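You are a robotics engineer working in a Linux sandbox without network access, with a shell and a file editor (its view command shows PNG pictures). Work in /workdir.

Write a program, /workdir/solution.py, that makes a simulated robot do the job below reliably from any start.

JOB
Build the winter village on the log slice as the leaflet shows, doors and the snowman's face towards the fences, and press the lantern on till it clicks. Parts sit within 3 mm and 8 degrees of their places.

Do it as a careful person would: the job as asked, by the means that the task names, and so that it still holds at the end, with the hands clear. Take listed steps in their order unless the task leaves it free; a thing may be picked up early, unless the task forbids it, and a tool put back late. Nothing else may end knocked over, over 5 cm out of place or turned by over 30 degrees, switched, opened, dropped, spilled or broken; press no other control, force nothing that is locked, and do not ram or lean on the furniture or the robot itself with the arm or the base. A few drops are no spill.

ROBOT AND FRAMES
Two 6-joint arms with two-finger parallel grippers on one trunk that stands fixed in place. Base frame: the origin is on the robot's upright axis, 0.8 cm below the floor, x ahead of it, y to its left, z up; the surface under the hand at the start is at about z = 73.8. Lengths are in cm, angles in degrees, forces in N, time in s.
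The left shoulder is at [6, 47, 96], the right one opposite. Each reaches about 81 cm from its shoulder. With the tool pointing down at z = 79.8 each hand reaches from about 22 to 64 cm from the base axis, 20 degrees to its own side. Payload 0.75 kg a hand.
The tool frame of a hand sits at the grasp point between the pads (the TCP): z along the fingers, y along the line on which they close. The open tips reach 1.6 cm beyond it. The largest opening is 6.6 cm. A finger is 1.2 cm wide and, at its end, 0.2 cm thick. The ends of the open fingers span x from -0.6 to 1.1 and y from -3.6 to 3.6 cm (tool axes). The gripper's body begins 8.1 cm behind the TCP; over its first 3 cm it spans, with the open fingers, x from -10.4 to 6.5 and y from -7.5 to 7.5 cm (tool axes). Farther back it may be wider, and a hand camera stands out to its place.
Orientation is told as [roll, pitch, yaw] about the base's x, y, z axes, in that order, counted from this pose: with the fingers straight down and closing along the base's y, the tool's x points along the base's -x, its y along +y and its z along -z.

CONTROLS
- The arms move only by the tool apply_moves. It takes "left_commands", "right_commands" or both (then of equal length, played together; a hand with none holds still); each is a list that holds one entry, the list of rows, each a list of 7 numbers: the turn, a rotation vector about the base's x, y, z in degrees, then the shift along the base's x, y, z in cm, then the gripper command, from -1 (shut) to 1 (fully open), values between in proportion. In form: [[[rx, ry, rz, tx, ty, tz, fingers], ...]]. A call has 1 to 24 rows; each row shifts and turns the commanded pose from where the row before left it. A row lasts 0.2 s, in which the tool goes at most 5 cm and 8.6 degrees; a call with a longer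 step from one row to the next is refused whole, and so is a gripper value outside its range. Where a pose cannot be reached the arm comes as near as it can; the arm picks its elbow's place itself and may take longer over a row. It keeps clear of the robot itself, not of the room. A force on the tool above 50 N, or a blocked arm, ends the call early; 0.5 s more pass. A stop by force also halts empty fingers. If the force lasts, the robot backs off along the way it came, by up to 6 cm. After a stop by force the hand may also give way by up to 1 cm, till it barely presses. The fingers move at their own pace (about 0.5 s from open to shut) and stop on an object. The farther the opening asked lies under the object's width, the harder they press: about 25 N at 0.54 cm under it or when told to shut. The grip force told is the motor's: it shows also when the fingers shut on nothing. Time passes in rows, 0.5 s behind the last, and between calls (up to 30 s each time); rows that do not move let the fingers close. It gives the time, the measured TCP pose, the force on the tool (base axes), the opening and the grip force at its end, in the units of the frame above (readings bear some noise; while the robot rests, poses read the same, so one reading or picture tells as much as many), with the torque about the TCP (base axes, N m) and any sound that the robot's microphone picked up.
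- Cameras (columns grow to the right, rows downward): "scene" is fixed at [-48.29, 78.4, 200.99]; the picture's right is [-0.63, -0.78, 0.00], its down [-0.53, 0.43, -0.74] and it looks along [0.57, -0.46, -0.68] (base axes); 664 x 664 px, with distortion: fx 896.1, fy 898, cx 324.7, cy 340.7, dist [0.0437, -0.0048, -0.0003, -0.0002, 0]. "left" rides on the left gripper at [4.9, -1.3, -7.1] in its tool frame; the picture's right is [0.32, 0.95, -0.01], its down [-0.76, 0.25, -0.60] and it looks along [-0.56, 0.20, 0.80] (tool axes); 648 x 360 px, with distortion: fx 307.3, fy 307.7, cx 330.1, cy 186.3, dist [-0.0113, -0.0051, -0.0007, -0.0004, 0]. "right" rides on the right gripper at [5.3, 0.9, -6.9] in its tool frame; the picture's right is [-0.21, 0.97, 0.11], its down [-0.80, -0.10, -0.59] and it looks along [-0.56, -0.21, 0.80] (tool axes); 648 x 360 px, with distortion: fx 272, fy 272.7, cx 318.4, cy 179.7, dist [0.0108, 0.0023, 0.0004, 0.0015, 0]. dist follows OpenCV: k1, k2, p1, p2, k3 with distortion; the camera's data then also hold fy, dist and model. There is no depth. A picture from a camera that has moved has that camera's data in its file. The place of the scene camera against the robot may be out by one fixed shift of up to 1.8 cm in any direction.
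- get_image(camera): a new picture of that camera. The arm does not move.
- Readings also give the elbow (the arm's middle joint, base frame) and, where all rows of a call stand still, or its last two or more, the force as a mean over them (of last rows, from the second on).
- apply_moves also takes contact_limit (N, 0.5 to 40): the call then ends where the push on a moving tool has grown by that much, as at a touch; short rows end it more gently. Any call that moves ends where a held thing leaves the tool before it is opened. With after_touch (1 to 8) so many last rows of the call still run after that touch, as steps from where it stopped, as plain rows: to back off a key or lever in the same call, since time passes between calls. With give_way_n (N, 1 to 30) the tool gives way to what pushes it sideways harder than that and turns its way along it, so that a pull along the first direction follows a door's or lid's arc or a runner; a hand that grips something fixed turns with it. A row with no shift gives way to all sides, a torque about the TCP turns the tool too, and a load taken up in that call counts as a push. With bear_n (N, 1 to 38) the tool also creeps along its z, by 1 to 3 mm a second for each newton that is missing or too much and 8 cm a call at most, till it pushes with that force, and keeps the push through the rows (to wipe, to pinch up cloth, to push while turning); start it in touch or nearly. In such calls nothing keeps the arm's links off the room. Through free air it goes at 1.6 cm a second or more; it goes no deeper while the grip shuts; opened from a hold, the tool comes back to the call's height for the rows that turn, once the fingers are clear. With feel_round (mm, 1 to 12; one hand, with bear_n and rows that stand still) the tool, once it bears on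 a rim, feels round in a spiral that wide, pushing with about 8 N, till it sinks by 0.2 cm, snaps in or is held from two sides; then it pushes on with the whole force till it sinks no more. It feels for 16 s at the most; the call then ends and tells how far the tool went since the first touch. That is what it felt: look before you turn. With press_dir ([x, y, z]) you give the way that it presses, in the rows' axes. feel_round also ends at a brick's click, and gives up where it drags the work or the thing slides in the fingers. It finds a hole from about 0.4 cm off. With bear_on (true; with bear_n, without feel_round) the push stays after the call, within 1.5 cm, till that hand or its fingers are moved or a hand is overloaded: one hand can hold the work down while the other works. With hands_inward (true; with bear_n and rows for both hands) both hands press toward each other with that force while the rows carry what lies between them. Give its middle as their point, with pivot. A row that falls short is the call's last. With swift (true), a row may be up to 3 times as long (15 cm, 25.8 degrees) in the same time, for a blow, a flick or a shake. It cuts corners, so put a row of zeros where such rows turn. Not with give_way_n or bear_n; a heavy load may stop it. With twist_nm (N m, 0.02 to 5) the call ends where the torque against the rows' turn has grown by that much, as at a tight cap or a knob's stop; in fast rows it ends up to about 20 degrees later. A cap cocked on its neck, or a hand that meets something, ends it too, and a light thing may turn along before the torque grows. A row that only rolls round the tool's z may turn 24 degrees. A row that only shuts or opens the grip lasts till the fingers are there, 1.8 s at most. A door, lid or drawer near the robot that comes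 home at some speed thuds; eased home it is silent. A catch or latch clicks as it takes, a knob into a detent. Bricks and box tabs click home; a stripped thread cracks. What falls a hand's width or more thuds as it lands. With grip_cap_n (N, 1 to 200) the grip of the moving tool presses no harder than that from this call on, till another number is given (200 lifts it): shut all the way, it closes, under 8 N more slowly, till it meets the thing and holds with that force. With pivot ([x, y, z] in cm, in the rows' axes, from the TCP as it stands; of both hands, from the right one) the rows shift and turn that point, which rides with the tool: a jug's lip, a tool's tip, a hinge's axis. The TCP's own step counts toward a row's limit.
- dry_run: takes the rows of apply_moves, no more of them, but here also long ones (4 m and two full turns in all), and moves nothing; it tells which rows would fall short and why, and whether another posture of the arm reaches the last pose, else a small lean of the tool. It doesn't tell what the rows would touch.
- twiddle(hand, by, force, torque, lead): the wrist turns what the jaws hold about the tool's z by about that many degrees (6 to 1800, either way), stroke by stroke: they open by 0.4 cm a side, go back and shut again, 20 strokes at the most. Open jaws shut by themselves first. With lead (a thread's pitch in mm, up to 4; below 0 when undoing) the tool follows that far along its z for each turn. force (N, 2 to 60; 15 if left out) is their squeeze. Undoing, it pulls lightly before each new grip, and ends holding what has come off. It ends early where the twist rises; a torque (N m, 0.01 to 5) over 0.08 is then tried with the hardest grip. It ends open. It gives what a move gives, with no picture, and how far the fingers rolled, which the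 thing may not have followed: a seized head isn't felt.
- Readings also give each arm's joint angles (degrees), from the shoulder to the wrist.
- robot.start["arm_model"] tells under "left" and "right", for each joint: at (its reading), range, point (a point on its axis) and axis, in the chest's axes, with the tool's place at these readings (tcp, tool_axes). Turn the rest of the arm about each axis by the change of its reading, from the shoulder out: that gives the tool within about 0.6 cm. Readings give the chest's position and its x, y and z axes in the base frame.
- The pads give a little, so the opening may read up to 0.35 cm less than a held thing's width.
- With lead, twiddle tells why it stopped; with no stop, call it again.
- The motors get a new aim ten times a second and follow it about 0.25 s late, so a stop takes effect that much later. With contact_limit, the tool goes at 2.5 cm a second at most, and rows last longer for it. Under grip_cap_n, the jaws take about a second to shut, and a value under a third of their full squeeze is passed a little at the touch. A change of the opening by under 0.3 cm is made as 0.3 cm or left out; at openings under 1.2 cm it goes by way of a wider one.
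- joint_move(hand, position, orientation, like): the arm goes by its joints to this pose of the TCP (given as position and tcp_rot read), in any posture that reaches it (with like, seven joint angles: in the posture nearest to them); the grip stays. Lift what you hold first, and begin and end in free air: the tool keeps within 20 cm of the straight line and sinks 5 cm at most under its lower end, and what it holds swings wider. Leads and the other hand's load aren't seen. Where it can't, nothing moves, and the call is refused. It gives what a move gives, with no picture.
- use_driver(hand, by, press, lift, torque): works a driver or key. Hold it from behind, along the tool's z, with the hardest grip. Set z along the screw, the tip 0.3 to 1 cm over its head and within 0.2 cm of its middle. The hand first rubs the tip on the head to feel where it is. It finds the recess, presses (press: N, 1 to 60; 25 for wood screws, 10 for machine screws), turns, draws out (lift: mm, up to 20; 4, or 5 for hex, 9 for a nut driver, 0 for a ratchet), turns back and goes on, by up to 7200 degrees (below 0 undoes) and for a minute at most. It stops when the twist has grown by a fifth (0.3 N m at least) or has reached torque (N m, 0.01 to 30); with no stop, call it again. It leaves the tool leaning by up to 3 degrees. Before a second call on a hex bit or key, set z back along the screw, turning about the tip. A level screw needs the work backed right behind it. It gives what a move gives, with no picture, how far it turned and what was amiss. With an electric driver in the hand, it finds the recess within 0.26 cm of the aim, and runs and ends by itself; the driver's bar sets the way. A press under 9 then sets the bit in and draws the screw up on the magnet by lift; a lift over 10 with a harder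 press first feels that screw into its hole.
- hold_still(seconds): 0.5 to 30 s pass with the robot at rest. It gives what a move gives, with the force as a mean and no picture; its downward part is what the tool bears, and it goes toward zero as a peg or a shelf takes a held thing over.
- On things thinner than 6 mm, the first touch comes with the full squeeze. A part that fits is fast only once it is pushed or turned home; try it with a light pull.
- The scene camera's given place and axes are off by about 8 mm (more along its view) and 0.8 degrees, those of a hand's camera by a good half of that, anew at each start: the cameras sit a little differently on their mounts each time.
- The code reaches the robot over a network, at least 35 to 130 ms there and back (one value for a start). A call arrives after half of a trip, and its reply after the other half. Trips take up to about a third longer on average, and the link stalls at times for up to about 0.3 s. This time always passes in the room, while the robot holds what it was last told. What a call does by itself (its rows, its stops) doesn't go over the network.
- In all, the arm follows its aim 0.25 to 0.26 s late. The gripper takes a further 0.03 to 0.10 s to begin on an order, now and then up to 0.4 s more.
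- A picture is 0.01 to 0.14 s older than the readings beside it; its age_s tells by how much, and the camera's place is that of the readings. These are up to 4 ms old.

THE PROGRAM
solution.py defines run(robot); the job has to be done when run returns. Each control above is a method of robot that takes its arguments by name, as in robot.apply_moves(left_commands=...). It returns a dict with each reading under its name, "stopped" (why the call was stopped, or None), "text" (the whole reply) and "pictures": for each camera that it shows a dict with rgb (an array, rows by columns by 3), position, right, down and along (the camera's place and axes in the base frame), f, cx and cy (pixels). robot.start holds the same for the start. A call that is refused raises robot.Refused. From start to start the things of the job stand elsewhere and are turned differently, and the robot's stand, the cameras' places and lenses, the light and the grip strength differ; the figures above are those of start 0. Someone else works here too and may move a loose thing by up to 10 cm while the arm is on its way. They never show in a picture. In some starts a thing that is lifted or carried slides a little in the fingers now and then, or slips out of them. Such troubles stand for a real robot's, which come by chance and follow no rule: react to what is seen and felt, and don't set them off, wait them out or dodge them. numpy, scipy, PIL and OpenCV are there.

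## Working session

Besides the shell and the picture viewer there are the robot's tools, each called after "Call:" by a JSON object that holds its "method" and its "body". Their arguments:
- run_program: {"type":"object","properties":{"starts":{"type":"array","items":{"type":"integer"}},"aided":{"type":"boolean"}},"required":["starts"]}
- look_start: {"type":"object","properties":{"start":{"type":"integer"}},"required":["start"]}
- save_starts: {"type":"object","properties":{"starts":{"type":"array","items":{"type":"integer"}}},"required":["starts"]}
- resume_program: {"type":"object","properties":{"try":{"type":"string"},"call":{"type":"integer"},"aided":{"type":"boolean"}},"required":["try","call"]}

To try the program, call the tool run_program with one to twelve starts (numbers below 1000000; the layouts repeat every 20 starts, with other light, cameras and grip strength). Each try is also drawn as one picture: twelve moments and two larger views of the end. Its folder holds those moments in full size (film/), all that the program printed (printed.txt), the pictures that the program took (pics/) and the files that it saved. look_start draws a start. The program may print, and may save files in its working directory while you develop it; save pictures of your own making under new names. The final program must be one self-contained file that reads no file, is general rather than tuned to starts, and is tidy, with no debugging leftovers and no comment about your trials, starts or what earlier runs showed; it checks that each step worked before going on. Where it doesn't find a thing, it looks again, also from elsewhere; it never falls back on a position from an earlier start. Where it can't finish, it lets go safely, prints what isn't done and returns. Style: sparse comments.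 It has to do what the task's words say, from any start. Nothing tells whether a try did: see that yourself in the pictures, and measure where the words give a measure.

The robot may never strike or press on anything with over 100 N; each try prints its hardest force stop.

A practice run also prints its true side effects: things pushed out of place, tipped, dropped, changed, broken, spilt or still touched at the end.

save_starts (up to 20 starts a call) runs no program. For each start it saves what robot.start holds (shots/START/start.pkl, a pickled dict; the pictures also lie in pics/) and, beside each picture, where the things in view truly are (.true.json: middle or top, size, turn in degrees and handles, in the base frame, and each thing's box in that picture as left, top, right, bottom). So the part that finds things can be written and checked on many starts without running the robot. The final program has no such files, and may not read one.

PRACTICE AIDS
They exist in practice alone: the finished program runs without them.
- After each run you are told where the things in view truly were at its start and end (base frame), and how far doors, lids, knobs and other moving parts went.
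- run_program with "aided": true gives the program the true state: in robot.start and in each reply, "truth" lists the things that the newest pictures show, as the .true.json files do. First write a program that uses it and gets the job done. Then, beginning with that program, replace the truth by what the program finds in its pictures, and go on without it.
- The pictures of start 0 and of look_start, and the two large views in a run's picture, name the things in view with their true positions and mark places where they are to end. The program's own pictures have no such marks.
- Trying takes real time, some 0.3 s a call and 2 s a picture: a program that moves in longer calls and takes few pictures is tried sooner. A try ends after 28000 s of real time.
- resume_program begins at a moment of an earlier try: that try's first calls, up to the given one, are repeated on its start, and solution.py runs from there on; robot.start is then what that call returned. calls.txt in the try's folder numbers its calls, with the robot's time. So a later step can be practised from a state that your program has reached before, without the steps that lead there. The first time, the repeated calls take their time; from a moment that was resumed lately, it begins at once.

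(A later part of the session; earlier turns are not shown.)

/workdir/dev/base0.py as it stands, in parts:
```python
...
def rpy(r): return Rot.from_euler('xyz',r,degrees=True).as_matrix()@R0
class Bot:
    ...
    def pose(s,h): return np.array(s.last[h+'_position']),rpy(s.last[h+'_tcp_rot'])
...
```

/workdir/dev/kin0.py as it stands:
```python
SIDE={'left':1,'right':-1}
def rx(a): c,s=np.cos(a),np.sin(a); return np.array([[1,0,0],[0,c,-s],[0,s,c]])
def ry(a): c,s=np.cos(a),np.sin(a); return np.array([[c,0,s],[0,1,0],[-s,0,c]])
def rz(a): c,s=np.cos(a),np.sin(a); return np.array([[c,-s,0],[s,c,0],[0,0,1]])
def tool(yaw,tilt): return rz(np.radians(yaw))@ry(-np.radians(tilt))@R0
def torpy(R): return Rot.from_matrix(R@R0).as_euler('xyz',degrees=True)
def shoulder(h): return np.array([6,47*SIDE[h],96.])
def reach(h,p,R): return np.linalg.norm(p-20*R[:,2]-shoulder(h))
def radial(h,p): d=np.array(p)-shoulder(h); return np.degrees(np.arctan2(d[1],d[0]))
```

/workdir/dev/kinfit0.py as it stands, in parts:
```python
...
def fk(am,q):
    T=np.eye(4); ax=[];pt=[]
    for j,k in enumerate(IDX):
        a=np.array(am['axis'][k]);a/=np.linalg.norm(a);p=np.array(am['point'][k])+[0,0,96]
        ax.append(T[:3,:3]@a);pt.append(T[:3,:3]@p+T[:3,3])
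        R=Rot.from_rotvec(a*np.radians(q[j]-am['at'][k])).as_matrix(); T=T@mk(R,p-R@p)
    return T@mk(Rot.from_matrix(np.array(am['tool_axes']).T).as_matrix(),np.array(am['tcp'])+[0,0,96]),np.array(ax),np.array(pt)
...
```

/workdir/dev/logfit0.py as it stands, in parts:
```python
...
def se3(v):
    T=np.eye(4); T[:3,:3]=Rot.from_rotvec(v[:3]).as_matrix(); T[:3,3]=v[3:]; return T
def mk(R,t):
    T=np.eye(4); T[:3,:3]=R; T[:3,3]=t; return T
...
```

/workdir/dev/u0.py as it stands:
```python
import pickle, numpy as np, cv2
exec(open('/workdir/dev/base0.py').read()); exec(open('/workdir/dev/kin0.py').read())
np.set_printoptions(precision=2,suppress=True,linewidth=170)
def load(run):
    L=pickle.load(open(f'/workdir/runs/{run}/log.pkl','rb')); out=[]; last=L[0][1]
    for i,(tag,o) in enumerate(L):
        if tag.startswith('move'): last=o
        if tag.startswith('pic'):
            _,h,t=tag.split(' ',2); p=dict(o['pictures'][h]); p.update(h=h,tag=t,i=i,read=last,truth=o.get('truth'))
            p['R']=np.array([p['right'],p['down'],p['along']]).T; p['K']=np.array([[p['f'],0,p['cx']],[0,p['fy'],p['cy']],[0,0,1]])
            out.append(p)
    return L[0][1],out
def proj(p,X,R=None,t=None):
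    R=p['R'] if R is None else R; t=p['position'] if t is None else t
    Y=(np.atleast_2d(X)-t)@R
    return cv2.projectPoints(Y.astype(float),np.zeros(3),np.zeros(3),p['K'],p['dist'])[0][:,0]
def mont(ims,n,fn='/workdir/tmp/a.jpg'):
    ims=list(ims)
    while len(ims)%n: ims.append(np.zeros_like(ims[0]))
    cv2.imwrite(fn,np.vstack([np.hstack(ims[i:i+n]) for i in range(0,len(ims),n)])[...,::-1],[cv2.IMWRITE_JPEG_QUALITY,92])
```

```bash
cd /workdir && python3 - <<'E'
src=open('/workdir/dev/kinfit0.py').read().split("        def res(x")[0]
exec(src+'''
        def res(x,full=False):
            out=[]
            for p in Q:
                F,ax,pt=fk(am,p['q']+x[:6]+x[6:12]*p['tau']+x[33:39]*np.tanh(p['tau']/.01)+x[39:45]*(p['q']-[50,40,60,0,60,0])/100)
                F[:3,3]+=x[31]*(pt[2]-pt[1])/30+x[32]*(pt[4]-pt[2])/30
                B=mk(np.eye(3),shoulder(h)); F=B@se3(np.r_[np.radians(x[25:28]),x[28:31]])@np.linalg.inv(B)@F
                C=F@np.linalg.inv(p['F'])@p['C']@se3(np.r_[np.radians(x[12:15]),x[15:18]])
                M=p['M'].copy(); M[:3,3]*=1+x[24]/100
                M=p['TL']@se3(np.r_[np.radians(x[18:21]),x[21:24]])@M
                out.append(np.r_[Rot.from_matrix(M[:3,:3]@C[:3,:3].T).as_rotvec(degrees=True),M[:3,3]-C[:3,3]])
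            out=np.array(out)
            return out if full else np.r_[(out/[.08,.08,.08,.03,.03,.03]).ravel(),x/sig]
        for name,(g,b,bt,l,bl,sc) in dict(none=(0,0,0,0,0,0),g=(2,0,0,0,0,0),base=(0,1,0,0,0,0),btilt=(0,0,1,0,0,0),link=(0,0,0,1,0,0),bl=(0,0,0,0,1,0),sc=(0,0,0,0,0,2),gbb=(1,1,1,0,0,0)).items():
            sig=np.r_[[4]*6,[g]*6,[3]*3,[.5]*3,.01,.01,.4,.05,.05,.05,.1,[bt]*3,[b]*3,l,l,[bl]*6,[sc]*6]+1e-4
            x=least_squares(res,np.zeros(45),loss='soft_l1',x_scale=sig,max_nfev=12).x; r=res(x,True)
            print('  ',name,'rms',(r.std(0)*100).round(1),x[:6],x[12:18],x[np.r_[6:12,25:45]][sig[np.r_[6:12,25:45]]>.01])
''')
st,P=load('004_start11')
mont([p['rgb'] for p in P if p['tag']=='finger'][0::2],3)
print([p['read'][p['h']+'_gripper_width'] for p in P if p['tag']=='finger'])
E
```

```text
004_start11 left fk err [0.06 0.06 0.07]
   none rms [ 6.9 11.   4.3  8.9 11.3 12. ] [-0.87 -1.37  1.78  3.36 -2.45 -0.56] [-0.43 -0.63  0.91 -0.21 -0.12 -0.71] []
   g rms [16.  16.2  6.5 10.2 18.4  8.1] [-0.69 -2.79  0.94  3.28 -1.97 -0.64] [-0.32 -0.44  0.62 -0.09 -0.24 -0.29] [-0.    0.14  0.25  0.06  0.02 -0.  ]
   base rms [ 6.8 11.1  8.   6.7  7.6  7.1] [-1.   -0.65  0.38  3.32 -1.84 -0.6 ] [-0.36 -0.57  0.87 -0.19 -0.24 -0.36] [-0.51  0.31  0.3 ]
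   btilt rms [ 7.1 10.5  4.3  9.4 11.3 12.2] [-0.85 -1.29  1.76  3.47 -2.38 -0.6 ] [-0.41 -0.64  0.91 -0.2  -0.16 -0.67] [ 0.   -0.18  0.05]
   link rms [ 6.8 10.7  4.1  5.7  8.3  9.3] [-0.77 -0.45  0.73  3.34 -2.36 -0.65] [-0.39 -0.58  0.85 -0.17  0.07 -0.76] [-0.13 -0.46]
   bl rms [ 6.9 10.9  4.7 10.4 12.5 13.6] [-0.93 -1.43  1.54  3.34 -2.18 -0.52] [-0.4  -0.62  0.93 -0.21 -0.28 -0.6 ] [ 0.   -0.09  0.1   0.01 -0.   -0.  ]
   sc rms [15.4 16.9  8.9  6.4  8.9  5.5] [-0.83 -1.59  1.89  3.34 -2.1  -0.51] [-0.44 -0.62  0.91 -0.21 -0.24 -0.49] [ 1.    0.9  -0.47 -0.09 -0.32  0.02]
   gbb rms [11.5 15.4 11.5 10.5 22.4  8.4] [-0.61 -1.36  0.38  3.2  -1.58 -0.63] [-0.37 -0.25  0.57 -0.06 -0.16 -0.18] [ 0.    0.05  0.06  0.01 -0.   -0.   -0.16  0.03  0.04 -0.39  0.3   0.09]
004_start11 right fk err [0.06 0.06 0.08]
   none rms [5.5 7.2 5.4 4.3 2.8 2.7] [-0.26 -0.06 -0.01  0.3   0.43  1.69] [-0.07 -1.28  1.23 -0.28 -0.14 -0.97] []
   g rms [11.6 10.6  4.3 30.6 15.6 11.7] [-0.41 -0.52  0.54  0.25  0.17  1.4 ] [-0.13 -0.7   0.87 -0.09 -0.16 -0.26] [-0.   -0.11  0.37  0.12 -0.03  0.  ]
   base rms [ 9.6  8.8  4.8 25.3 15.5  7.2] [-0.37 -0.83  0.82  0.26  0.41  1.39] [-0.07 -0.87  0.98 -0.15 -0.19 -0.32] [-0.03 -0.17  0.15]
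   btilt rms [7.  7.3 7.8 7.9 5.9 2.5] [-0.14 -0.13 -0.38  0.09  0.81  1.15] [-0.05 -1.32  1.37 -0.36 -0.3  -0.89] [ 0.07  0.23 -0.01]
   link rms [9.4 9.  4.5 7.  5.4 2.7] [-0.4  -0.78  0.84  0.26  0.36  1.15] [-0.08 -1.03  1.17 -0.27 -0.38 -0.73] [0.2  0.13]
   bl rms [ 7.2  9.8  8.8 10.7  9.9  4.3] [-0.34 -0.65  0.44  0.29  0.71  1.19] [-0.16 -1.04  1.16 -0.26 -0.27 -0.55] [ 0.   -0.04  0.03  0.13 -0.03  0.  ]
   sc rms [5.8 6.8 6.5 8.2 4.4 3.2] [-0.22 -0.28  0.55  0.29  0.13  1.55] [-0.11 -1.18  1.18 -0.23 -0.   -0.92] [-0.82  0.17  0.4  -0.02  0.31 -0.01]
   gbb rms [11.8  9.2  5.2 39.5 20.8 11. ] [-0.7  -0.34  0.66  0.32  0.39  1.52] [-0.06 -0.66  0.77 -0.04 -0.09 -0.14] [-0.   -0.09  0.13  0.02  0.   -0.    0.02  0.01 -0.04 -0.09 -0.14  0.06]
004_start6 left fk err [0.06 0.04 0.07]
   none rms [14.4 10.7 12.3  4.4  7.3  6.8] [ 0.88  1.07 -1.3  -3.    1.57 -2.42] [ 0.16  0.32  0.28  0.4   0.21 -0.24] []
   g rms [15.  10.  12.8 12.8  8.4  7. ] [ 0.81  0.62 -0.32 -3.    1.65 -2.29] [ 0.18  0.09  0.49  0.29  0.08 -0.03] [ 0.    0.01 -0.2  -0.04  0.01  0.  ]
   base rms [13.7 11.1 10.9  5.9  5.6  5.1] [ 1.15  0.71 -0.64 -2.98  1.35 -2.48] [ 0.09  0.47  0.12  0.52  0.   -0.16] [ 0.37 -0.1   0.2 ]
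   btilt rms [15.5 10.6 14.   5.   8.8  6. ] [ 0.83  0.9  -1.44 -2.89  1.81 -2.52] [ 0.18  0.29  0.28  0.43  0.09 -0.1 ] [ 0.12 -0.06 -0.05]
   link rms [14.4 10.2 11.5  2.7  6.7  5.3] [ 0.9   0.51 -0.58 -3.    1.48 -2.5 ] [ 0.11  0.32  0.22  0.45  0.08 -0.14] [0.07 0.19]
   bl rms [15.6  9.2 12.  15.6  8.7  6.7] [ 0.79  0.54 -0.76 -3.01  1.58 -2.23] [ 0.23  0.04  0.55  0.26  0.09 -0.02] [-0.    0.03 -0.05 -0.03 -0.04  0.  ]
   sc rms [13.9 10.8 12.7  4.   5.7  5.4] [ 0.9   1.31 -1.48 -2.99  1.53 -2.36] [ 0.13  0.33  0.3   0.39  0.26 -0.37] [-0.4  -0.13  0.49  0.21  0.32 -0.14]
   gbb rms [13.1 10.4  9.9  2.4  5.2  4.6] [ 1.02  0.48 -0.46 -2.85  1.23 -2.48] [ 0.11  0.41  0.16  0.45  0.08 -0.21] [ 0.   -0.03  0.   -0.55 -0.32  0.    0.41  0.13 -0.06  0.35 -0.09  0.16]
004_start6 right fk err [0.06 0.05 0.08]
   none rms [9.2 6.5 9.  2.9 3.5 5.8] [ 0.56  0.05 -0.27 -1.19  0.03 -2.97] [-0.01  0.55 -0.51 -0.29  0.04 -0.67] []
   g rms [27.8 32.9 12.4 36.9 14.9 11.3] [ 0.09 -0.07  0.14 -0.81  0.16 -0.68] [-0.05  0.05 -0.38 -0.02 -0.01 -0.01] [ 0.   -0.1   0.12  0.01  0.   -0.  ]
   base rms [9.5 6.4 8.8 4.1 3.3 5.4] [ 0.3  -0.08 -0.19 -1.19  0.08 -3.14] [ 0.    0.51 -0.45 -0.34  0.05 -0.7 ] [-0.2   0.25 -0.11]
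   btilt rms [7.1 7.4 7.8 2.7 3.  3.2] [ 0.59 -0.26 -0.35 -1.59  0.1  -2.84] [-0.04  0.44 -0.55 -0.28  0.01 -0.66] [0.08 0.57 0.04]
   link rms [9.1 6.5 8.7 2.9 3.6 5.4] [ 0.55 -0.11 -0.18 -1.18  0.1  -2.94] [-0.01  0.55 -0.52 -0.29  0.05 -0.67] [-0.13  0.14]
   bl rms [9.1 6.7 8.5 4.1 4.3 5.7] [ 0.51 -0.06 -0.32 -1.16  0.21 -2.78] [-0.03  0.58 -0.6  -0.23 -0.07 -0.56] [-0.   -0.   -0.02  0.04  0.02 -0.01]
   sc rms [8.6 7.1 8.6 4.1 4.5 5.2] [ 0.55 -0.08 -0.4  -1.15  0.28 -2.82] [-0.03  0.52 -0.56 -0.25 -0.08 -0.54] [ 0.1   0.07  0.35 -0.32  0.06  0.02]
   gbb rms [ 8.9  7.3  8.6 18.6 14.9  8.4] [ 0.47 -0.28  0.09 -1.17  0.27 -2.46] [-0.02  0.73 -0.81 -0.09 -0.09 -0.11] [ 0.   -0.05  0.03  0.01  0.    0.    0.01  0.01  0.03  0.02 -0.14  0.03]
[6.61, 5.02, 3.31, 1.71, 0.0, 6.57, 6.61, 5.02, 3.31, 1.71, 0.0, 6.57]
```

View /workdir/tmp/a.jpg

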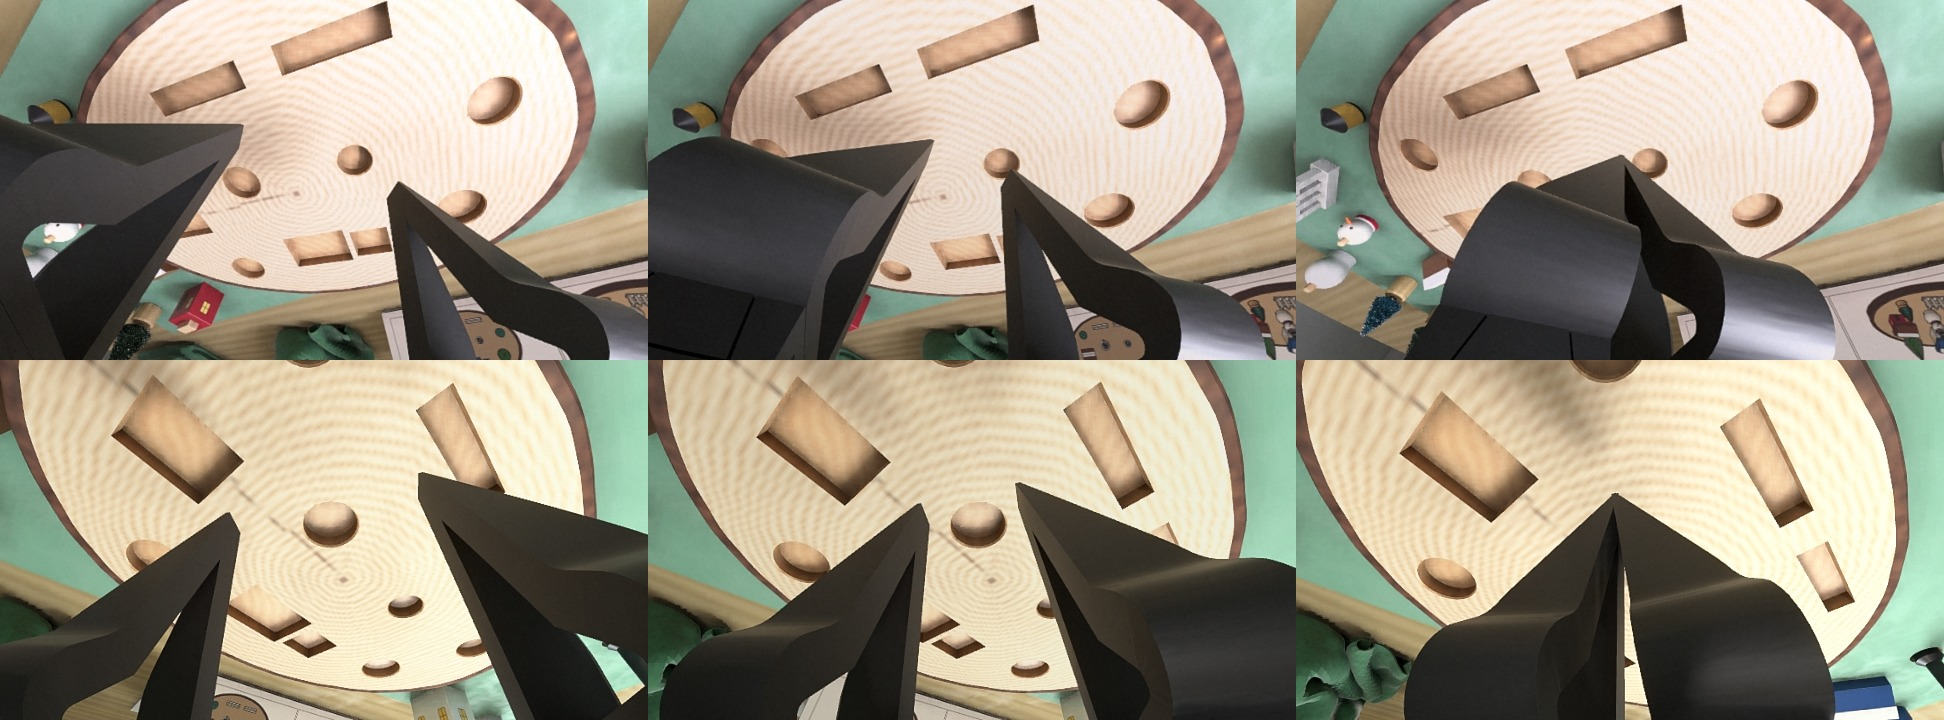

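```bash
cd /workdir && cat dev/base0.py dev/kin0.py > solution.py; cat >> solution.py <<'E'
def run(robot):
    b=Bot(robot); out=[]; rng=np.random.default_rng(1)
    cmd={h:b.pose(h) for h in SIDE}
    def to(T,extra=0):
        k={}; n=1
        for h,(p,R) in T.items():
            d=p-cmd[h][0]; w=Rot.from_matrix(R@cmd[h][1].T).as_rotvec(degrees=True); k[h]=np.r_[w,d]
            n=int(max(n,np.ceil(np.linalg.norm(d)/3),np.ceil(np.linalg.norm(w)/8)))
        o=robot.apply_moves(**{h+'_commands':[[[*map(float,v/n),1]]*n+[[0]*6+[1]]*extra] for h,v in k.items()})
        cmd.update(T); out.append((dict(cmd),o))
    for p,yaw,tilt in [((42,12,92),-40,0),((50,8,92),-20,30),((30,35,92),30,0)]:
        T={h:(np.array(p)*[1,s,1.],tool(yaw*s,tilt)) for h,s in SIDE.items()}
        T={h:(p+[0,4*SIDE[h],0],R) for h,(p,R) in T.items()}
        to(T); to(T); to(T,5)
        for a in [.1,.25,.5,1,2]:
            for i in range(8):
                to({h:(.7*cmd[h][0]+.3*p+rng.normal(size=3)*a*.6,Rot.from_rotvec(rng.normal(size=3)*a,degrees=True).as_matrix()@R) for h,(p,R) in T.items()})
                if i%2: to(dict(cmd))
        to(T)
        for i in range(16): to({h:(cmd[h][0]+np.array([.05,.03,.06])*(1 if i<8 else -1)*1.5,cmd[h][1]) for h in SIDE})
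    pickle.dump(out,open('log.pkl','wb'))
E
```

```text
(no output)
```

Call:
{"method": "run_program", "body": {"starts": [11,6], "aided": true}}

```text
start 11: the program ran to its end; ended at 193 s after 240 calls; force stops 0; side effects: none; picture: runs/005_start11/film.png
truly, at the start (base frame, cm): log slice middle [39.8, 10.3, 75.1], turned -95.0 degrees; white church middle [46.8, 34.2, 76.4], turned -166.0 degrees; white tower middle [46.0, 45.4, 78.5], turned 24.0 degrees; red cottage middle [51.5, -9.3, 76.1], turned -75.0 degrees; blue church roof middle [36.5, 37.5, 75.4], turned -31.0 degrees; brown cottage roof middle [44.2, -9.8, 75.4], turned 101.0 degrees; blue spire middle [34.8, 47.3, 76.4], turned -103.0 degrees; tall green fir middle [26.1, 45.7, 78.2], turned 1.0 degrees; tall green fir middle [52.8, -20.1, 78.2], turned 28.0 degrees; small teal spruce middle [22.8, 40.7, 77.2], turned 26.0 degrees; small teal spruce middle [45.7, -19.4, 77.2], turned -31.0 degrees; snowman body middle [39.6, -23.7, 76.2], turned 157.0 degrees; snowman head middle [36.3, -14.3, 75.4], turned -123.0 degrees; top hat middle [31.5, -24.6, 74.8], turned -139.0 degrees; lamp post middle [29.3, 35.5, 76.4], turned -176.0 degrees; short picket fence middle [23.5, 31.9, 76.0], turned 99.0 degrees
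truly, at the end (base frame, cm): log slice middle [39.8, 10.3, 75.1], turned -95.0 degrees; white church middle [46.8, 34.2, 76.4], turned -166.0 degrees; white tower middle [46.0, 45.4, 78.5], turned 24.0 degrees; red cottage middle [51.5, -9.3, 76.1], turned -75.0 degrees; blue church roof middle [36.5, 37.5, 75.4], turned -31.0 degrees; brown cottage roof middle [44.2, -9.8, 75.4], turned 101.0 degrees; blue spire middle [34.8, 47.3, 76.4], turned -103.0 degrees; tall green fir middle [26.1, 45.7, 78.2], turned 1.0 degrees; tall green fir middle [52.8, -20.1, 78.2], turned 28.0 degrees; small teal spruce middle [22.8, 40.7, 77.2], turned 26.0 degrees; small teal spruce middle [45.7, -19.4, 77.2], turned -31.0 degrees; snowman body middle [39.6, -23.7, 76.2], turned 157.0 degrees; snowman head middle [36.3, -14.3, 75.4], turned -123.0 degrees; top hat middle [31.5, -24.6, 74.8], turned -139.0 degrees; lamp post middle [29.3, 35.5, 76.4], turned -176.0 degrees; short picket fence middle [31.7, -13.2, 76.0], turned 117.0 degrees

start 6: the program ran to its end; ended at 210 s after 240 calls; force stops 0; side effects: none; picture: runs/005_start6/film.png
truly, at the start (base frame, cm): log slice middle [45.5, -2.6, 76.2], turned -80.0 degrees; white church middle [60.0, 21.6, 77.5], turned 14.0 degrees; white tower middle [46.1, -33.2, 79.6], turned 174.0 degrees; red cottage middle [56.0, -22.3, 77.2], turned 97.0 degrees; blue church roof middle [50.7, 23.8, 76.5], turned 29.0 degrees; brown cottage roof middle [46.0, -26.1, 76.5], turned 142.0 degrees; blue spire middle [58.6, 32.7, 77.5], turned 0.0 degrees; tall green fir middle [44.5, 30.4, 79.4], turned 110.0 degrees; tall green fir middle [55.6, -37.1, 79.4], turned 26.0 degrees; small teal spruce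 middle [50.9, 34.8, 78.4], turned 174.0 degrees; small teal spruce middle [38.5, 32.3, 78.4], turned -61.0 degrees; snowman body middle [38.8, -33.2, 77.3], turned -139.0 degrees; snowman head middle [39.1, -25.8, 76.5], turned 84.0 degrees; top hat middle [29.7, -32.4, 75.9], turned 24.0 degrees; lamp post middle [43.4, 24.5, 77.5], turned 158.0 degrees; short picket fence middle [37.7, 21.2, 77.1], turned 77.0 degrees
truly, at the end (base frame, cm): log slice middle [45.5, -2.6, 76.2], turned -80.0 degrees; white church middle [60.0, 21.6, 77.5], turned 14.0 degrees; white tower middle [46.1, -33.2, 79.6], turned 174.0 degrees; red cottage middle [56.0, -22.3, 77.2], turned 97.0 degrees; blue church roof middle [50.7, 23.8, 76.5], turned 29.0 degrees; brown cottage roof middle [46.0, -26.1, 76.5], turned 142.0 degrees; blue spire middle [58.6, 32.7, 77.5], turned 0.0 degrees; tall green fir middle [44.5, 30.4, 79.4], turned 110.0 degrees; tall green fir middle [55.6, -37.1, 79.4], turned 26.0 degrees; small teal spruce middle [50.9, 34.8, 78.4], turned 174.0 degrees; small teal spruce middle [38.5, 32.3, 78.4], turned -61.0 degrees; snowman body middle [38.8, -33.2, 77.3], turned -139.0 degrees; snowman head middle [39.1, -25.8, 76.5], turned 84.0 degrees; top hat middle [29.7, -32.4, 75.9], turned 24.0 degrees; lamp post middle [43.4, 24.5, 77.5], turned 158.0 degrees; short picket fence middle [37.7, 21.2, 77.1], turned 77.0 degrees
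```

```bash
cd /workdir && cat > dev/fr0.py <<'E'
exec(open('/workdir/dev/u0.py').read())
def fk(h,q):
    A=rz(q[0]); B=A@ry(q[1]); C=B@ry(q[2]); D=C@rz(q[3]); E=D@ry(q[4]); F=E@rz(q[5])
    s=shoulder(h); e=s+B@[6,0,30]; w=e+30*C[:,2]; p=w+20*F[:,2]
    ax=np.array([A[:,2],A[:,1],A[:,1],C[:,2],D[:,1],F[:,2]]); pt=np.array([s,s,e,w,w,w])
    return p,F,np.r_[ax.T,np.cross(ax,p-pt).T]
def ik(h,p,R):
    w=p-20*R[:,2]-shoulder(h); d=np.linalg.norm(w); L=np.hypot(6,30); o=np.arctan2(6,30)
    b=np.arccos((d*d-L*L-900)/(60*L)); sh=np.arctan2(np.hypot(*w[:2]),w[2])-np.arctan2(30*np.sin(b),L+30*np.cos(b))-o
    az=np.arctan2(w[1],w[0]); M=(rz(az)@ry(sh+b+o)).T@R
    return np.array([az,sh,b+o,np.arctan2(M[1,2],M[0,2]),np.arccos(M[2,2]),np.arctan2(M[2,1],-M[2,0])])
import glob
cv=np.full((4*260,6*320,3),255,np.uint8);r=0
for f in sorted(glob.glob('/workdir/runs/005*/log.pkl')):
  L=pickle.load(open(f,'rb'))
  for h in SIDE:
    qc=np.degrees([ik(h,*c[h]) for c,o in L]); qm=np.degrees([ik(h,np.array(o[h+'_position']),rpy(o[h+'_tcp_rot'])) for c,o in L])
    qr=np.array([o[h+'_joint angles'] for c,o in L])[:,[0,1,3,4,5,6]]; sg=np.sign((qr*qm).sum(0))
    tau=np.array([fk(h,np.radians(q))[2].T@np.r_[o[h+'_ft_torque'],np.array(o[h+'_wrist_force'])/100] for q,(c,o) in zip(qm,L)])
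    e=qc-qm; k=-(e*tau).sum(0)/(tau*tau).sum(0)
    print(h,sg,(qr*sg-qm).std(0),'\n deg/Nm',k,'e rms',e.std(0),'mean',e.mean(0),'resid',(e+k*tau).std(0))
    for j in range(6):
        dq=np.diff(qm[:,j])
        cv2.line(cv,(j*320,r*260+130),(j*320+310,r*260+130),(200,200,200)); cv2.line(cv,(j*320+160,r*260),(j*320+160,r*260+250),(200,200,200))
        for i,(a,b) in enumerate(zip(dq,e[1:,j])): cv2.circle(cv,(int(j*320+160+np.clip(a,-1.5,1.5)*100),int(r*260+130-np.clip(b,-1.25,1.25)*100)),2,[(255,0,0),(0,150,0),(0,0,255)][i*3//len(dq)],-1)
    r+=1
    if r==1:
        for i in list(range(3))+list(range(63,79)): print(i,qc[i]-qc[63],qm[i]-qc[63],tau[i])
mont([cv],1)
E
python3 dev/fr0.py
```

```text
left [-1.  1.  1. -1.  1. -1.] [0.04 0.04 0.06 0.05 0.07 0.06] 
 deg/Nm [ 0.28 -0.09  0.14 -0.18 -0.07  1.54] e rms [0.38 0.71 0.5  0.51 0.56 0.62] mean [ 0.    0.08 -0.36  0.19 -0.03 -0.07] resid [0.36 0.71 0.32 0.51 0.55 0.62]
0 [0. 0. 0. 0. 0. 0.] [ 0.49 -0.73  0.81 -0.63  0.11 -0.04] [0.24 1.08 4.15 0.19 2.86 0.01]
1 [0. 0. 0. 0. 0. 0.] [ 0.47 -0.67  0.75 -0.63  0.11 -0.06] [ 0.24  1.35  4.45  0.2   2.98 -0.01]
2 [0. 0. 0. 0. 0. 0.] [ 0.47 -0.67  0.75 -0.63  0.11 -0.06] [ 0.21  1.11  4.26  0.14  2.95 -0.02]
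63 [0. 0. 0. 0. 0. 0.] [ 0.53  0.69  0.78 -0.73 -0.37  0.84] [0.24 2.08 2.92 0.08 1.14 0.01]
64 [ 0.1   0.   -0.19  0.    0.18  0.1 ] [ 0.42  0.69  0.36 -0.52  0.05  0.66] [ 0.04  2.39  3.3  -0.03  1.26  0.01]
65 [ 0.2   0.01 -0.37  0.    0.36  0.2 ] [ 0.41  0.73  0.27 -0.52  0.2   0.65] [0.55 2.06 3.09 0.23 1.22 0.03]
66 [ 0.3   0.01 -0.56  0.    0.54  0.3 ] [ 0.4   0.69  0.24 -0.52  0.27  0.64] [-0.14  2.17  3.26 -0.12  1.33  0.  ]
67 [ 0.4   0.02 -0.75  0.    0.73  0.4 ] [ 0.41  0.72 -0.08 -0.52  0.66  0.65] [-0.08  2.55  3.27 -0.11  1.17 -0.06]
68 [ 0.5   0.03 -0.94  0.    0.91  0.5 ] [ 0.52  0.63 -0.1  -0.52  0.67  0.75] [-0.5   2.32  3.23 -0.28  1.27 -0.06]
69 [ 0.6   0.04 -1.13  0.    1.09  0.6 ] [ 0.59  0.7  -0.49 -0.52  0.99  0.83] [-0.07  2.05  3.03 -0.09  1.2  -0.05]
70 [ 0.7   0.05 -1.32  0.    1.28  0.7 ] [ 0.75  0.69 -0.71 -0.51  1.12  0.98] [-0.66  2.19  3.41 -0.32  1.44 -0.04]
71 [ 0.8   0.06 -1.52  0.    1.46  0.8 ] [ 0.87  0.64 -0.66 -0.51  1.23  1.1 ] [-0.3   2.55  3.39 -0.19  1.27 -0.06]
72 [ 0.7   0.05 -1.32  0.    1.28  0.7 ] [ 0.87  0.69 -0.9  -0.51  1.41  1.1 ] [ 0.    1.21  0.53 -0.08 -0.05 -0.08]
73 [ 0.6   0.04 -1.13  0.    1.09  0.6 ] [ 0.87  0.7  -0.9  -0.51  1.31  1.1 ] [ 0.15  0.17 -0.64  0.01 -0.4  -0.02]
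74 [ 0.5   0.03 -0.94  0.    0.91  0.5 ] [ 0.85  0.7  -0.89 -0.51  1.09  1.08] [ 0.19  0.36 -0.52 -0.01 -0.43 -0.02]
75 [ 0.4   0.02 -0.75  0.    0.73  0.4 ] [ 0.78  0.66 -0.83 -0.52  0.87  1.01] [ 0.35 -0.68 -2.39  0.08 -1.39  0.03]
76 [ 0.3   0.01 -0.56  0.    0.54  0.3 ] [ 0.71  0.71 -0.91 -0.52  0.8   0.95] [ 0.22 -1.53 -3.33  0.04 -1.69  0.03]
77 [ 0.2   0.01 -0.37  0.    0.36  0.2 ] [ 0.61  0.71 -0.65 -0.52  0.64  0.84] [ 0.06 -0.93 -3.53 -0.05 -2.14  0.02]
78 [ 0.1   0.   -0.19  0.    0.18  0.1 ] [ 0.49  0.68 -0.42 -0.52  0.34  0.73] [ 0.83 -1.04 -3.53  0.29 -2.09  0.01]
right [1. 1. 1. 1. 1. 1.] [0.04 0.04 0.06 0.05 0.06 0.07] 
 deg/Nm [ 0.13 -0.03  0.17  1.21 -0.14 -2.96] e rms [0.19 0.89 0.57 0.59 0.58 0.59] mean [ 0.36  0.35 -0.53 -0.99 -0.28  0.86] resid [0.18 0.9  0.33 0.63 0.54 0.6 ]
left [-1.  1.  1. -1.  1. -1.] [0.04 0.04 0.06 0.06 0.06 0.07] 
 deg/Nm [ 0.29 -0.05  0.15  0.48 -0.15 -5.13] e rms [0.3  0.82 0.57 0.65 0.57 0.73] mean [-0.21  0.18 -0.05  0.84 -0.47 -0.67] resid [0.29 0.82 0.32 0.66 0.55 0.74]
right [1. 1. 1. 1. 1. 1.] [0.03 0.04 0.06 0.05 0.06 0.06] 
 deg/Nm [ 0.22  0.02  0.18  0.36 -0.11 -0.97] e rms [0.2  0.84 0.53 0.41 0.55 0.33] mean [ 0.07  0.05 -0.86 -0.24  0.31  0.19] resid [0.19 0.84 0.32 0.41 0.52 0.33]
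```

View /workdir/tmp/a.jpg

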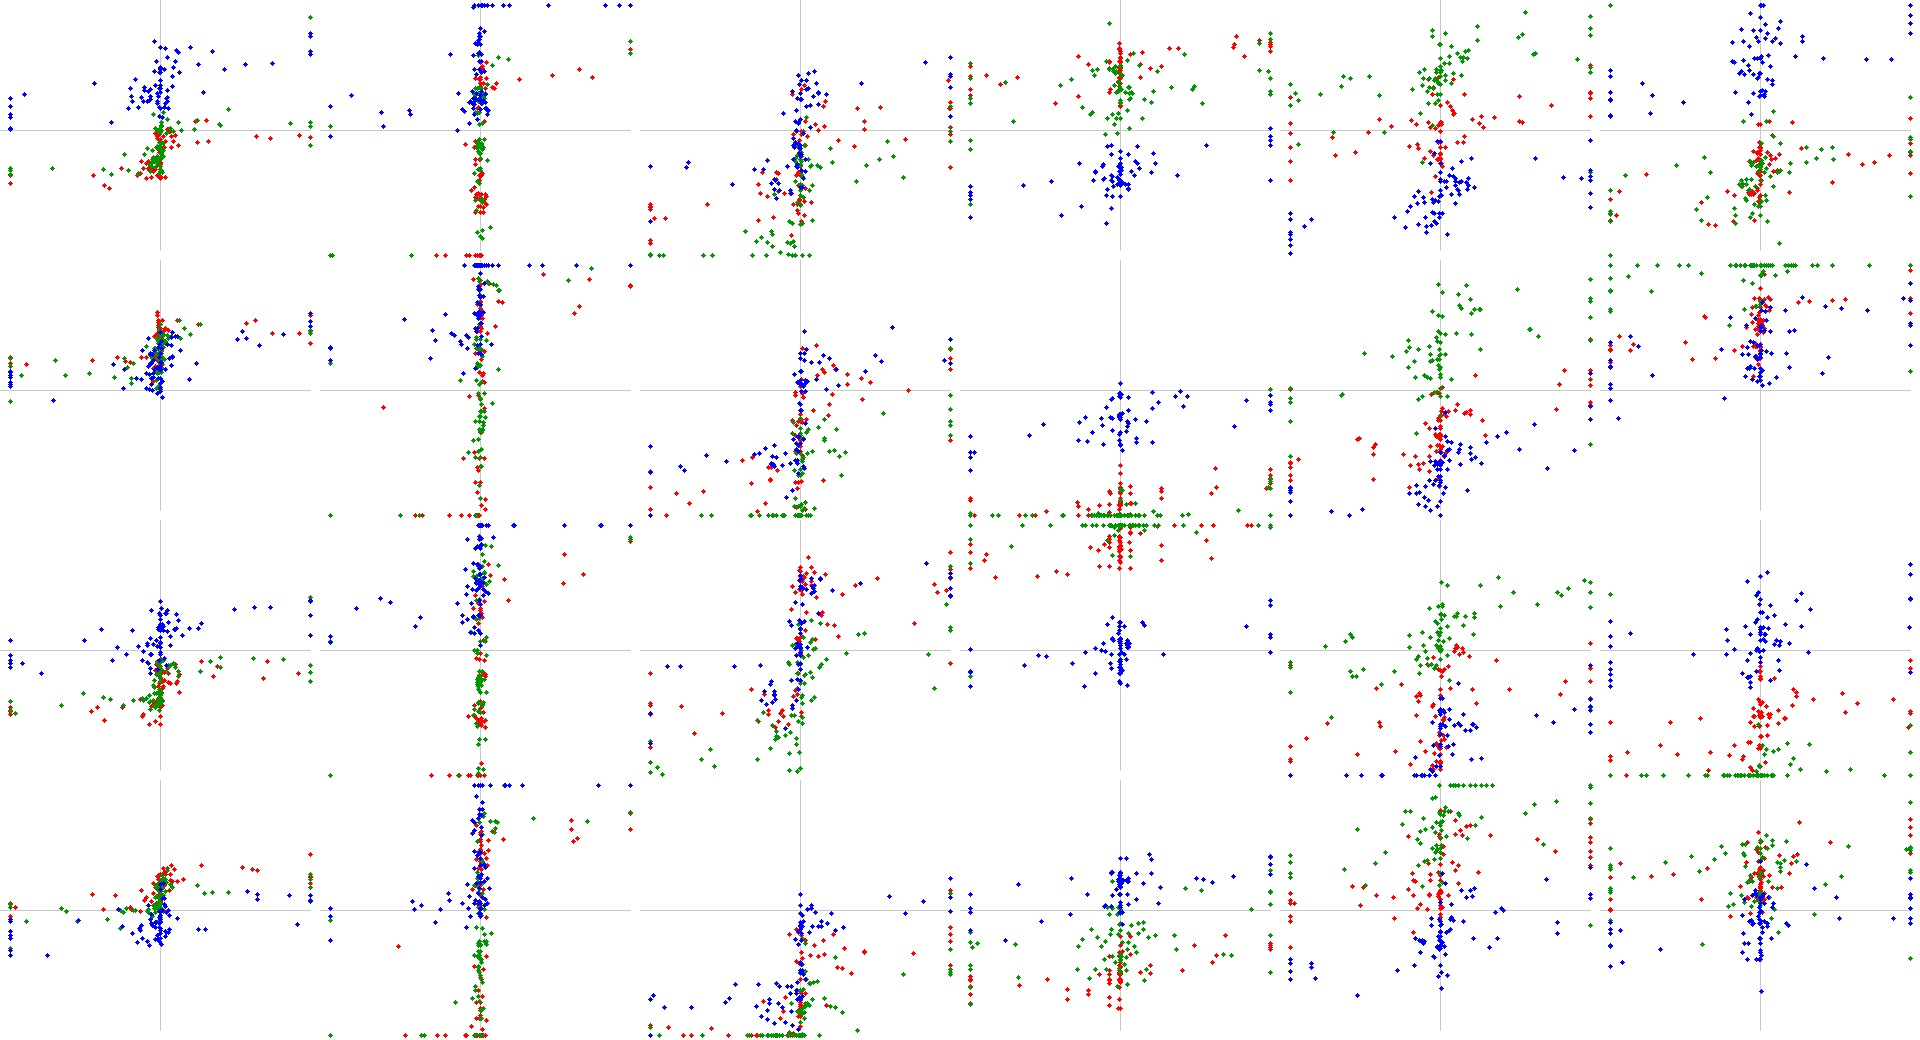

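```bash
cd /workdir && cat > dev/fr1.py <<'E'
exec(open('/workdir/dev/fr0.py').read().split('import glob')[0])
import glob
from scipy.optimize import least_squares
cv=np.full((4*200,6*320,3),255,np.uint8);r=0
for f in sorted(glob.glob('/workdir/runs/005*/log.pkl')):
  L=pickle.load(open(f,'rb')); st=pickle.load(open('/workdir/shots/%s/start.pkl'%f.split('start')[1].split('/')[0],'rb'))
  for h in SIDE:
    p0,Rs=np.array(st[h+'_position']),rpy(st[h+'_tcp_rot']); q0=ik(h,p0,Rs)
    qm=np.degrees([ik(h,np.array(o[h+'_position']),rpy(o[h+'_tcp_rot'])) for c,o in L])
    def err(x):
        p,R,_=fk(h,q0+np.radians(x[:6]+x[12:18]))
        return np.degrees([ik(h,c[h][0]-p0+p,c[h][1]@Rs.T@R) for c,o in L])-qm-x[:6]
    dq=np.diff(np.r_[np.degrees([q0]),qm],axis=0); mv=abs(dq)>.25
    x=least_squares(lambda x:np.r_[(err(x)-x[6:12]*np.sign(dq))[mv],x*.01,x[12:]*.1],np.zeros(18),loss='soft_l1',f_scale=.1).x
    e=err(x); qc=e+qm+x[:6]
    tau=np.array([fk(h,np.radians(q))[2].T@np.r_[o[h+'_ft_torque'],np.array(o[h+'_wrist_force'])/100] for q,(c,o) in zip(qm,L)])
    k=-(e*tau).sum(0)/(tau*tau).sum(0)
    print(h,'off',x[:6],'play',x[6:12],'c0',x[12:],'res',np.array([(e-x[6:12]*np.sign(dq))[mv[:,j],j].std() for j in range(6)]),'\n   k',k,'resid',(e+k*tau).std(0))
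    for j in range(6):
        cv2.line(cv,(j*320,r*200+100),(j*320+310,r*200+100),(200,200,200)); cv2.line(cv,(j*320+160,r*200),(j*320+160,r*200+190),(200,200,200))
        for i,(a,b) in enumerate(zip(dq[:,j],e[:,j])): cv2.circle(cv,(int(j*320+160+np.clip(a,-1.5,1.5)*100),int(r*200+100-np.clip(b,-1.25,1.25)*75)),2,[(255,0,0),(0,150,0),(0,0,255)][i*3//len(dq)],-1)
    r+=1
mont([cv],1)
E
python3 dev/fr1.py
```

```text
left off [-0.31 -1.32 -0.3  -0.15  0.32 -0.  ] play [0.24 0.76 0.47 0.16 0.21 0.28] c0 [-0.02  0.1   0.06  0.   -0.11 -0.11] res [0.14 0.37 0.18 0.2  0.17 0.26] 
   k [ 0.27 -0.03  0.13 -0.04 -0.01  1.49] resid [0.18 0.59 0.19 0.22 0.26 0.31]
right off [ 0.29 -1.45 -0.23  0.14  0.45  0.  ] play [0.21 0.93 0.52 0.2  0.3  0.25] c0 [ 0.08  0.26 -0.21  0.06 -0.11  0.21] res [0.13 0.42 0.19 0.2  0.21 0.29] 
   k [ 0.24  0.1   0.15  0.03 -0.08  1.45] resid [0.17 0.76 0.19 0.27 0.31 0.33]
left off [-0.2  -1.13 -0.43 -0.1   0.2   0.  ] play [0.21 0.89 0.57 0.18 0.33 0.21] c0 [ 0.   -0.02 -0.02  0.05  0.   -0.09] res [0.11 0.38 0.2  0.21 0.2  0.25] 
   k [ 0.25  0.04  0.14 -0.2  -0.03  1.13] resid [0.16 0.67 0.23 0.24 0.35 0.3 ]
right off [ 0.42 -1.76  0.35  0.36  0.2   0.  ] play [0.18 0.96 0.48 0.2  0.28 0.18] c0 [ 0.12  0.3   0.04  0.03 -0.14  0.32] res [0.12 0.36 0.21 0.21 0.22 0.24] 
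   k [ 0.2   0.07  0.13  0.16 -0.05 -0.24] resid [0.15 0.76 0.21 0.22 0.32 0.25]
```

View /workdir/tmp/a.jpg

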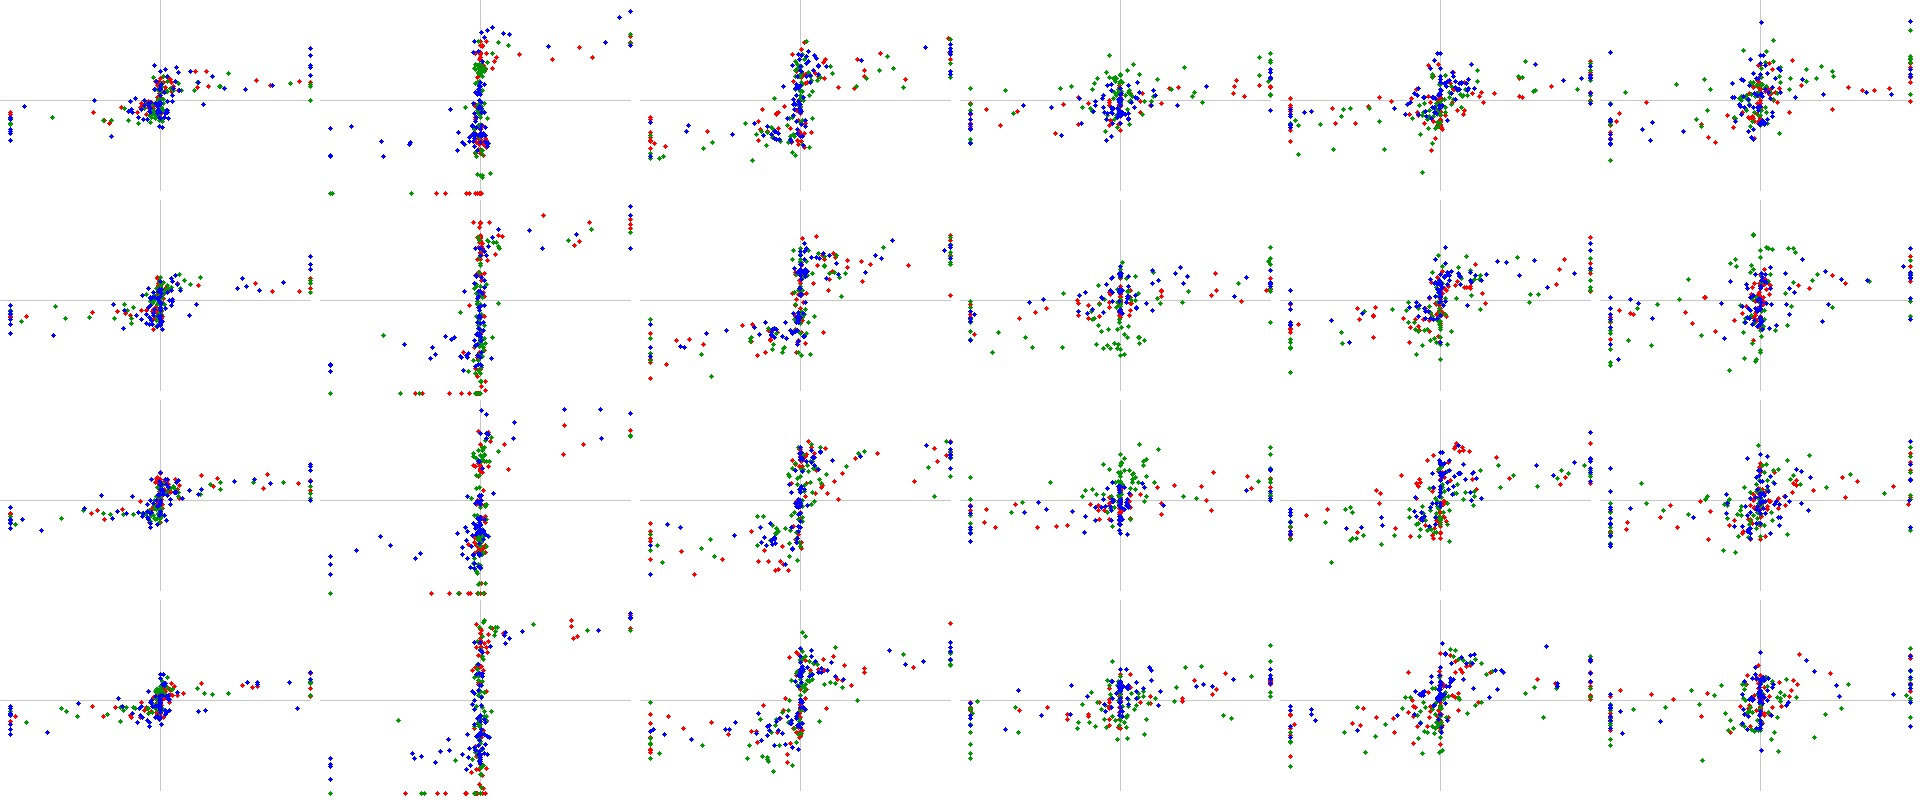

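```bash
cd /workdir && cat > dev/fr2.py <<'E'
exec(open('/workdir/dev/fr0.py').read().split('import glob')[0])
cv=np.full((9*140,1960,3),255,np.uint8)
L=pickle.load(open('/workdir/runs/005_start11/log.pkl','rb'))
h='left'
qc=np.degrees([ik(h,*c[h]) for c,o in L]); qm=np.degrees([ik(h,np.array(o[h+'_position']),rpy(o[h+'_tcp_rot'])) for c,o in L])
E=np.c_[qc-qm,[c[h][0]-o[h+'_position'] for c,o in L]]; D=np.diff(np.r_[qm[:1],qm],axis=0)
for j in range(9):
    for k in(-1,0,1): cv2.line(cv,(0,j*140+70+k*45),(1960,j*140+70+k*45),(220,220,220) if k else (0,0,0))
    pts=np.c_[10+np.arange(len(E))*8,j*140+70-E[:,j]*45].astype(np.int32); cv2.polylines(cv,[pts],False,(150,150,150))
    for i,p in enumerate(pts): cv2.circle(cv,tuple(map(int,p)),3,(0,0,0) if j>5 or abs(D[i,j])<.15 else (255,0,0) if D[i,j]>0 else (0,0,255),-1)
mont([cv],1)
print(set(l for c,o in L for l in o['text'].split('\n') if not l.startswith(('left_','right_','time','chest')) and 'allow' not in l))
E
python3 dev/fr2.py
```

```text
set()
```

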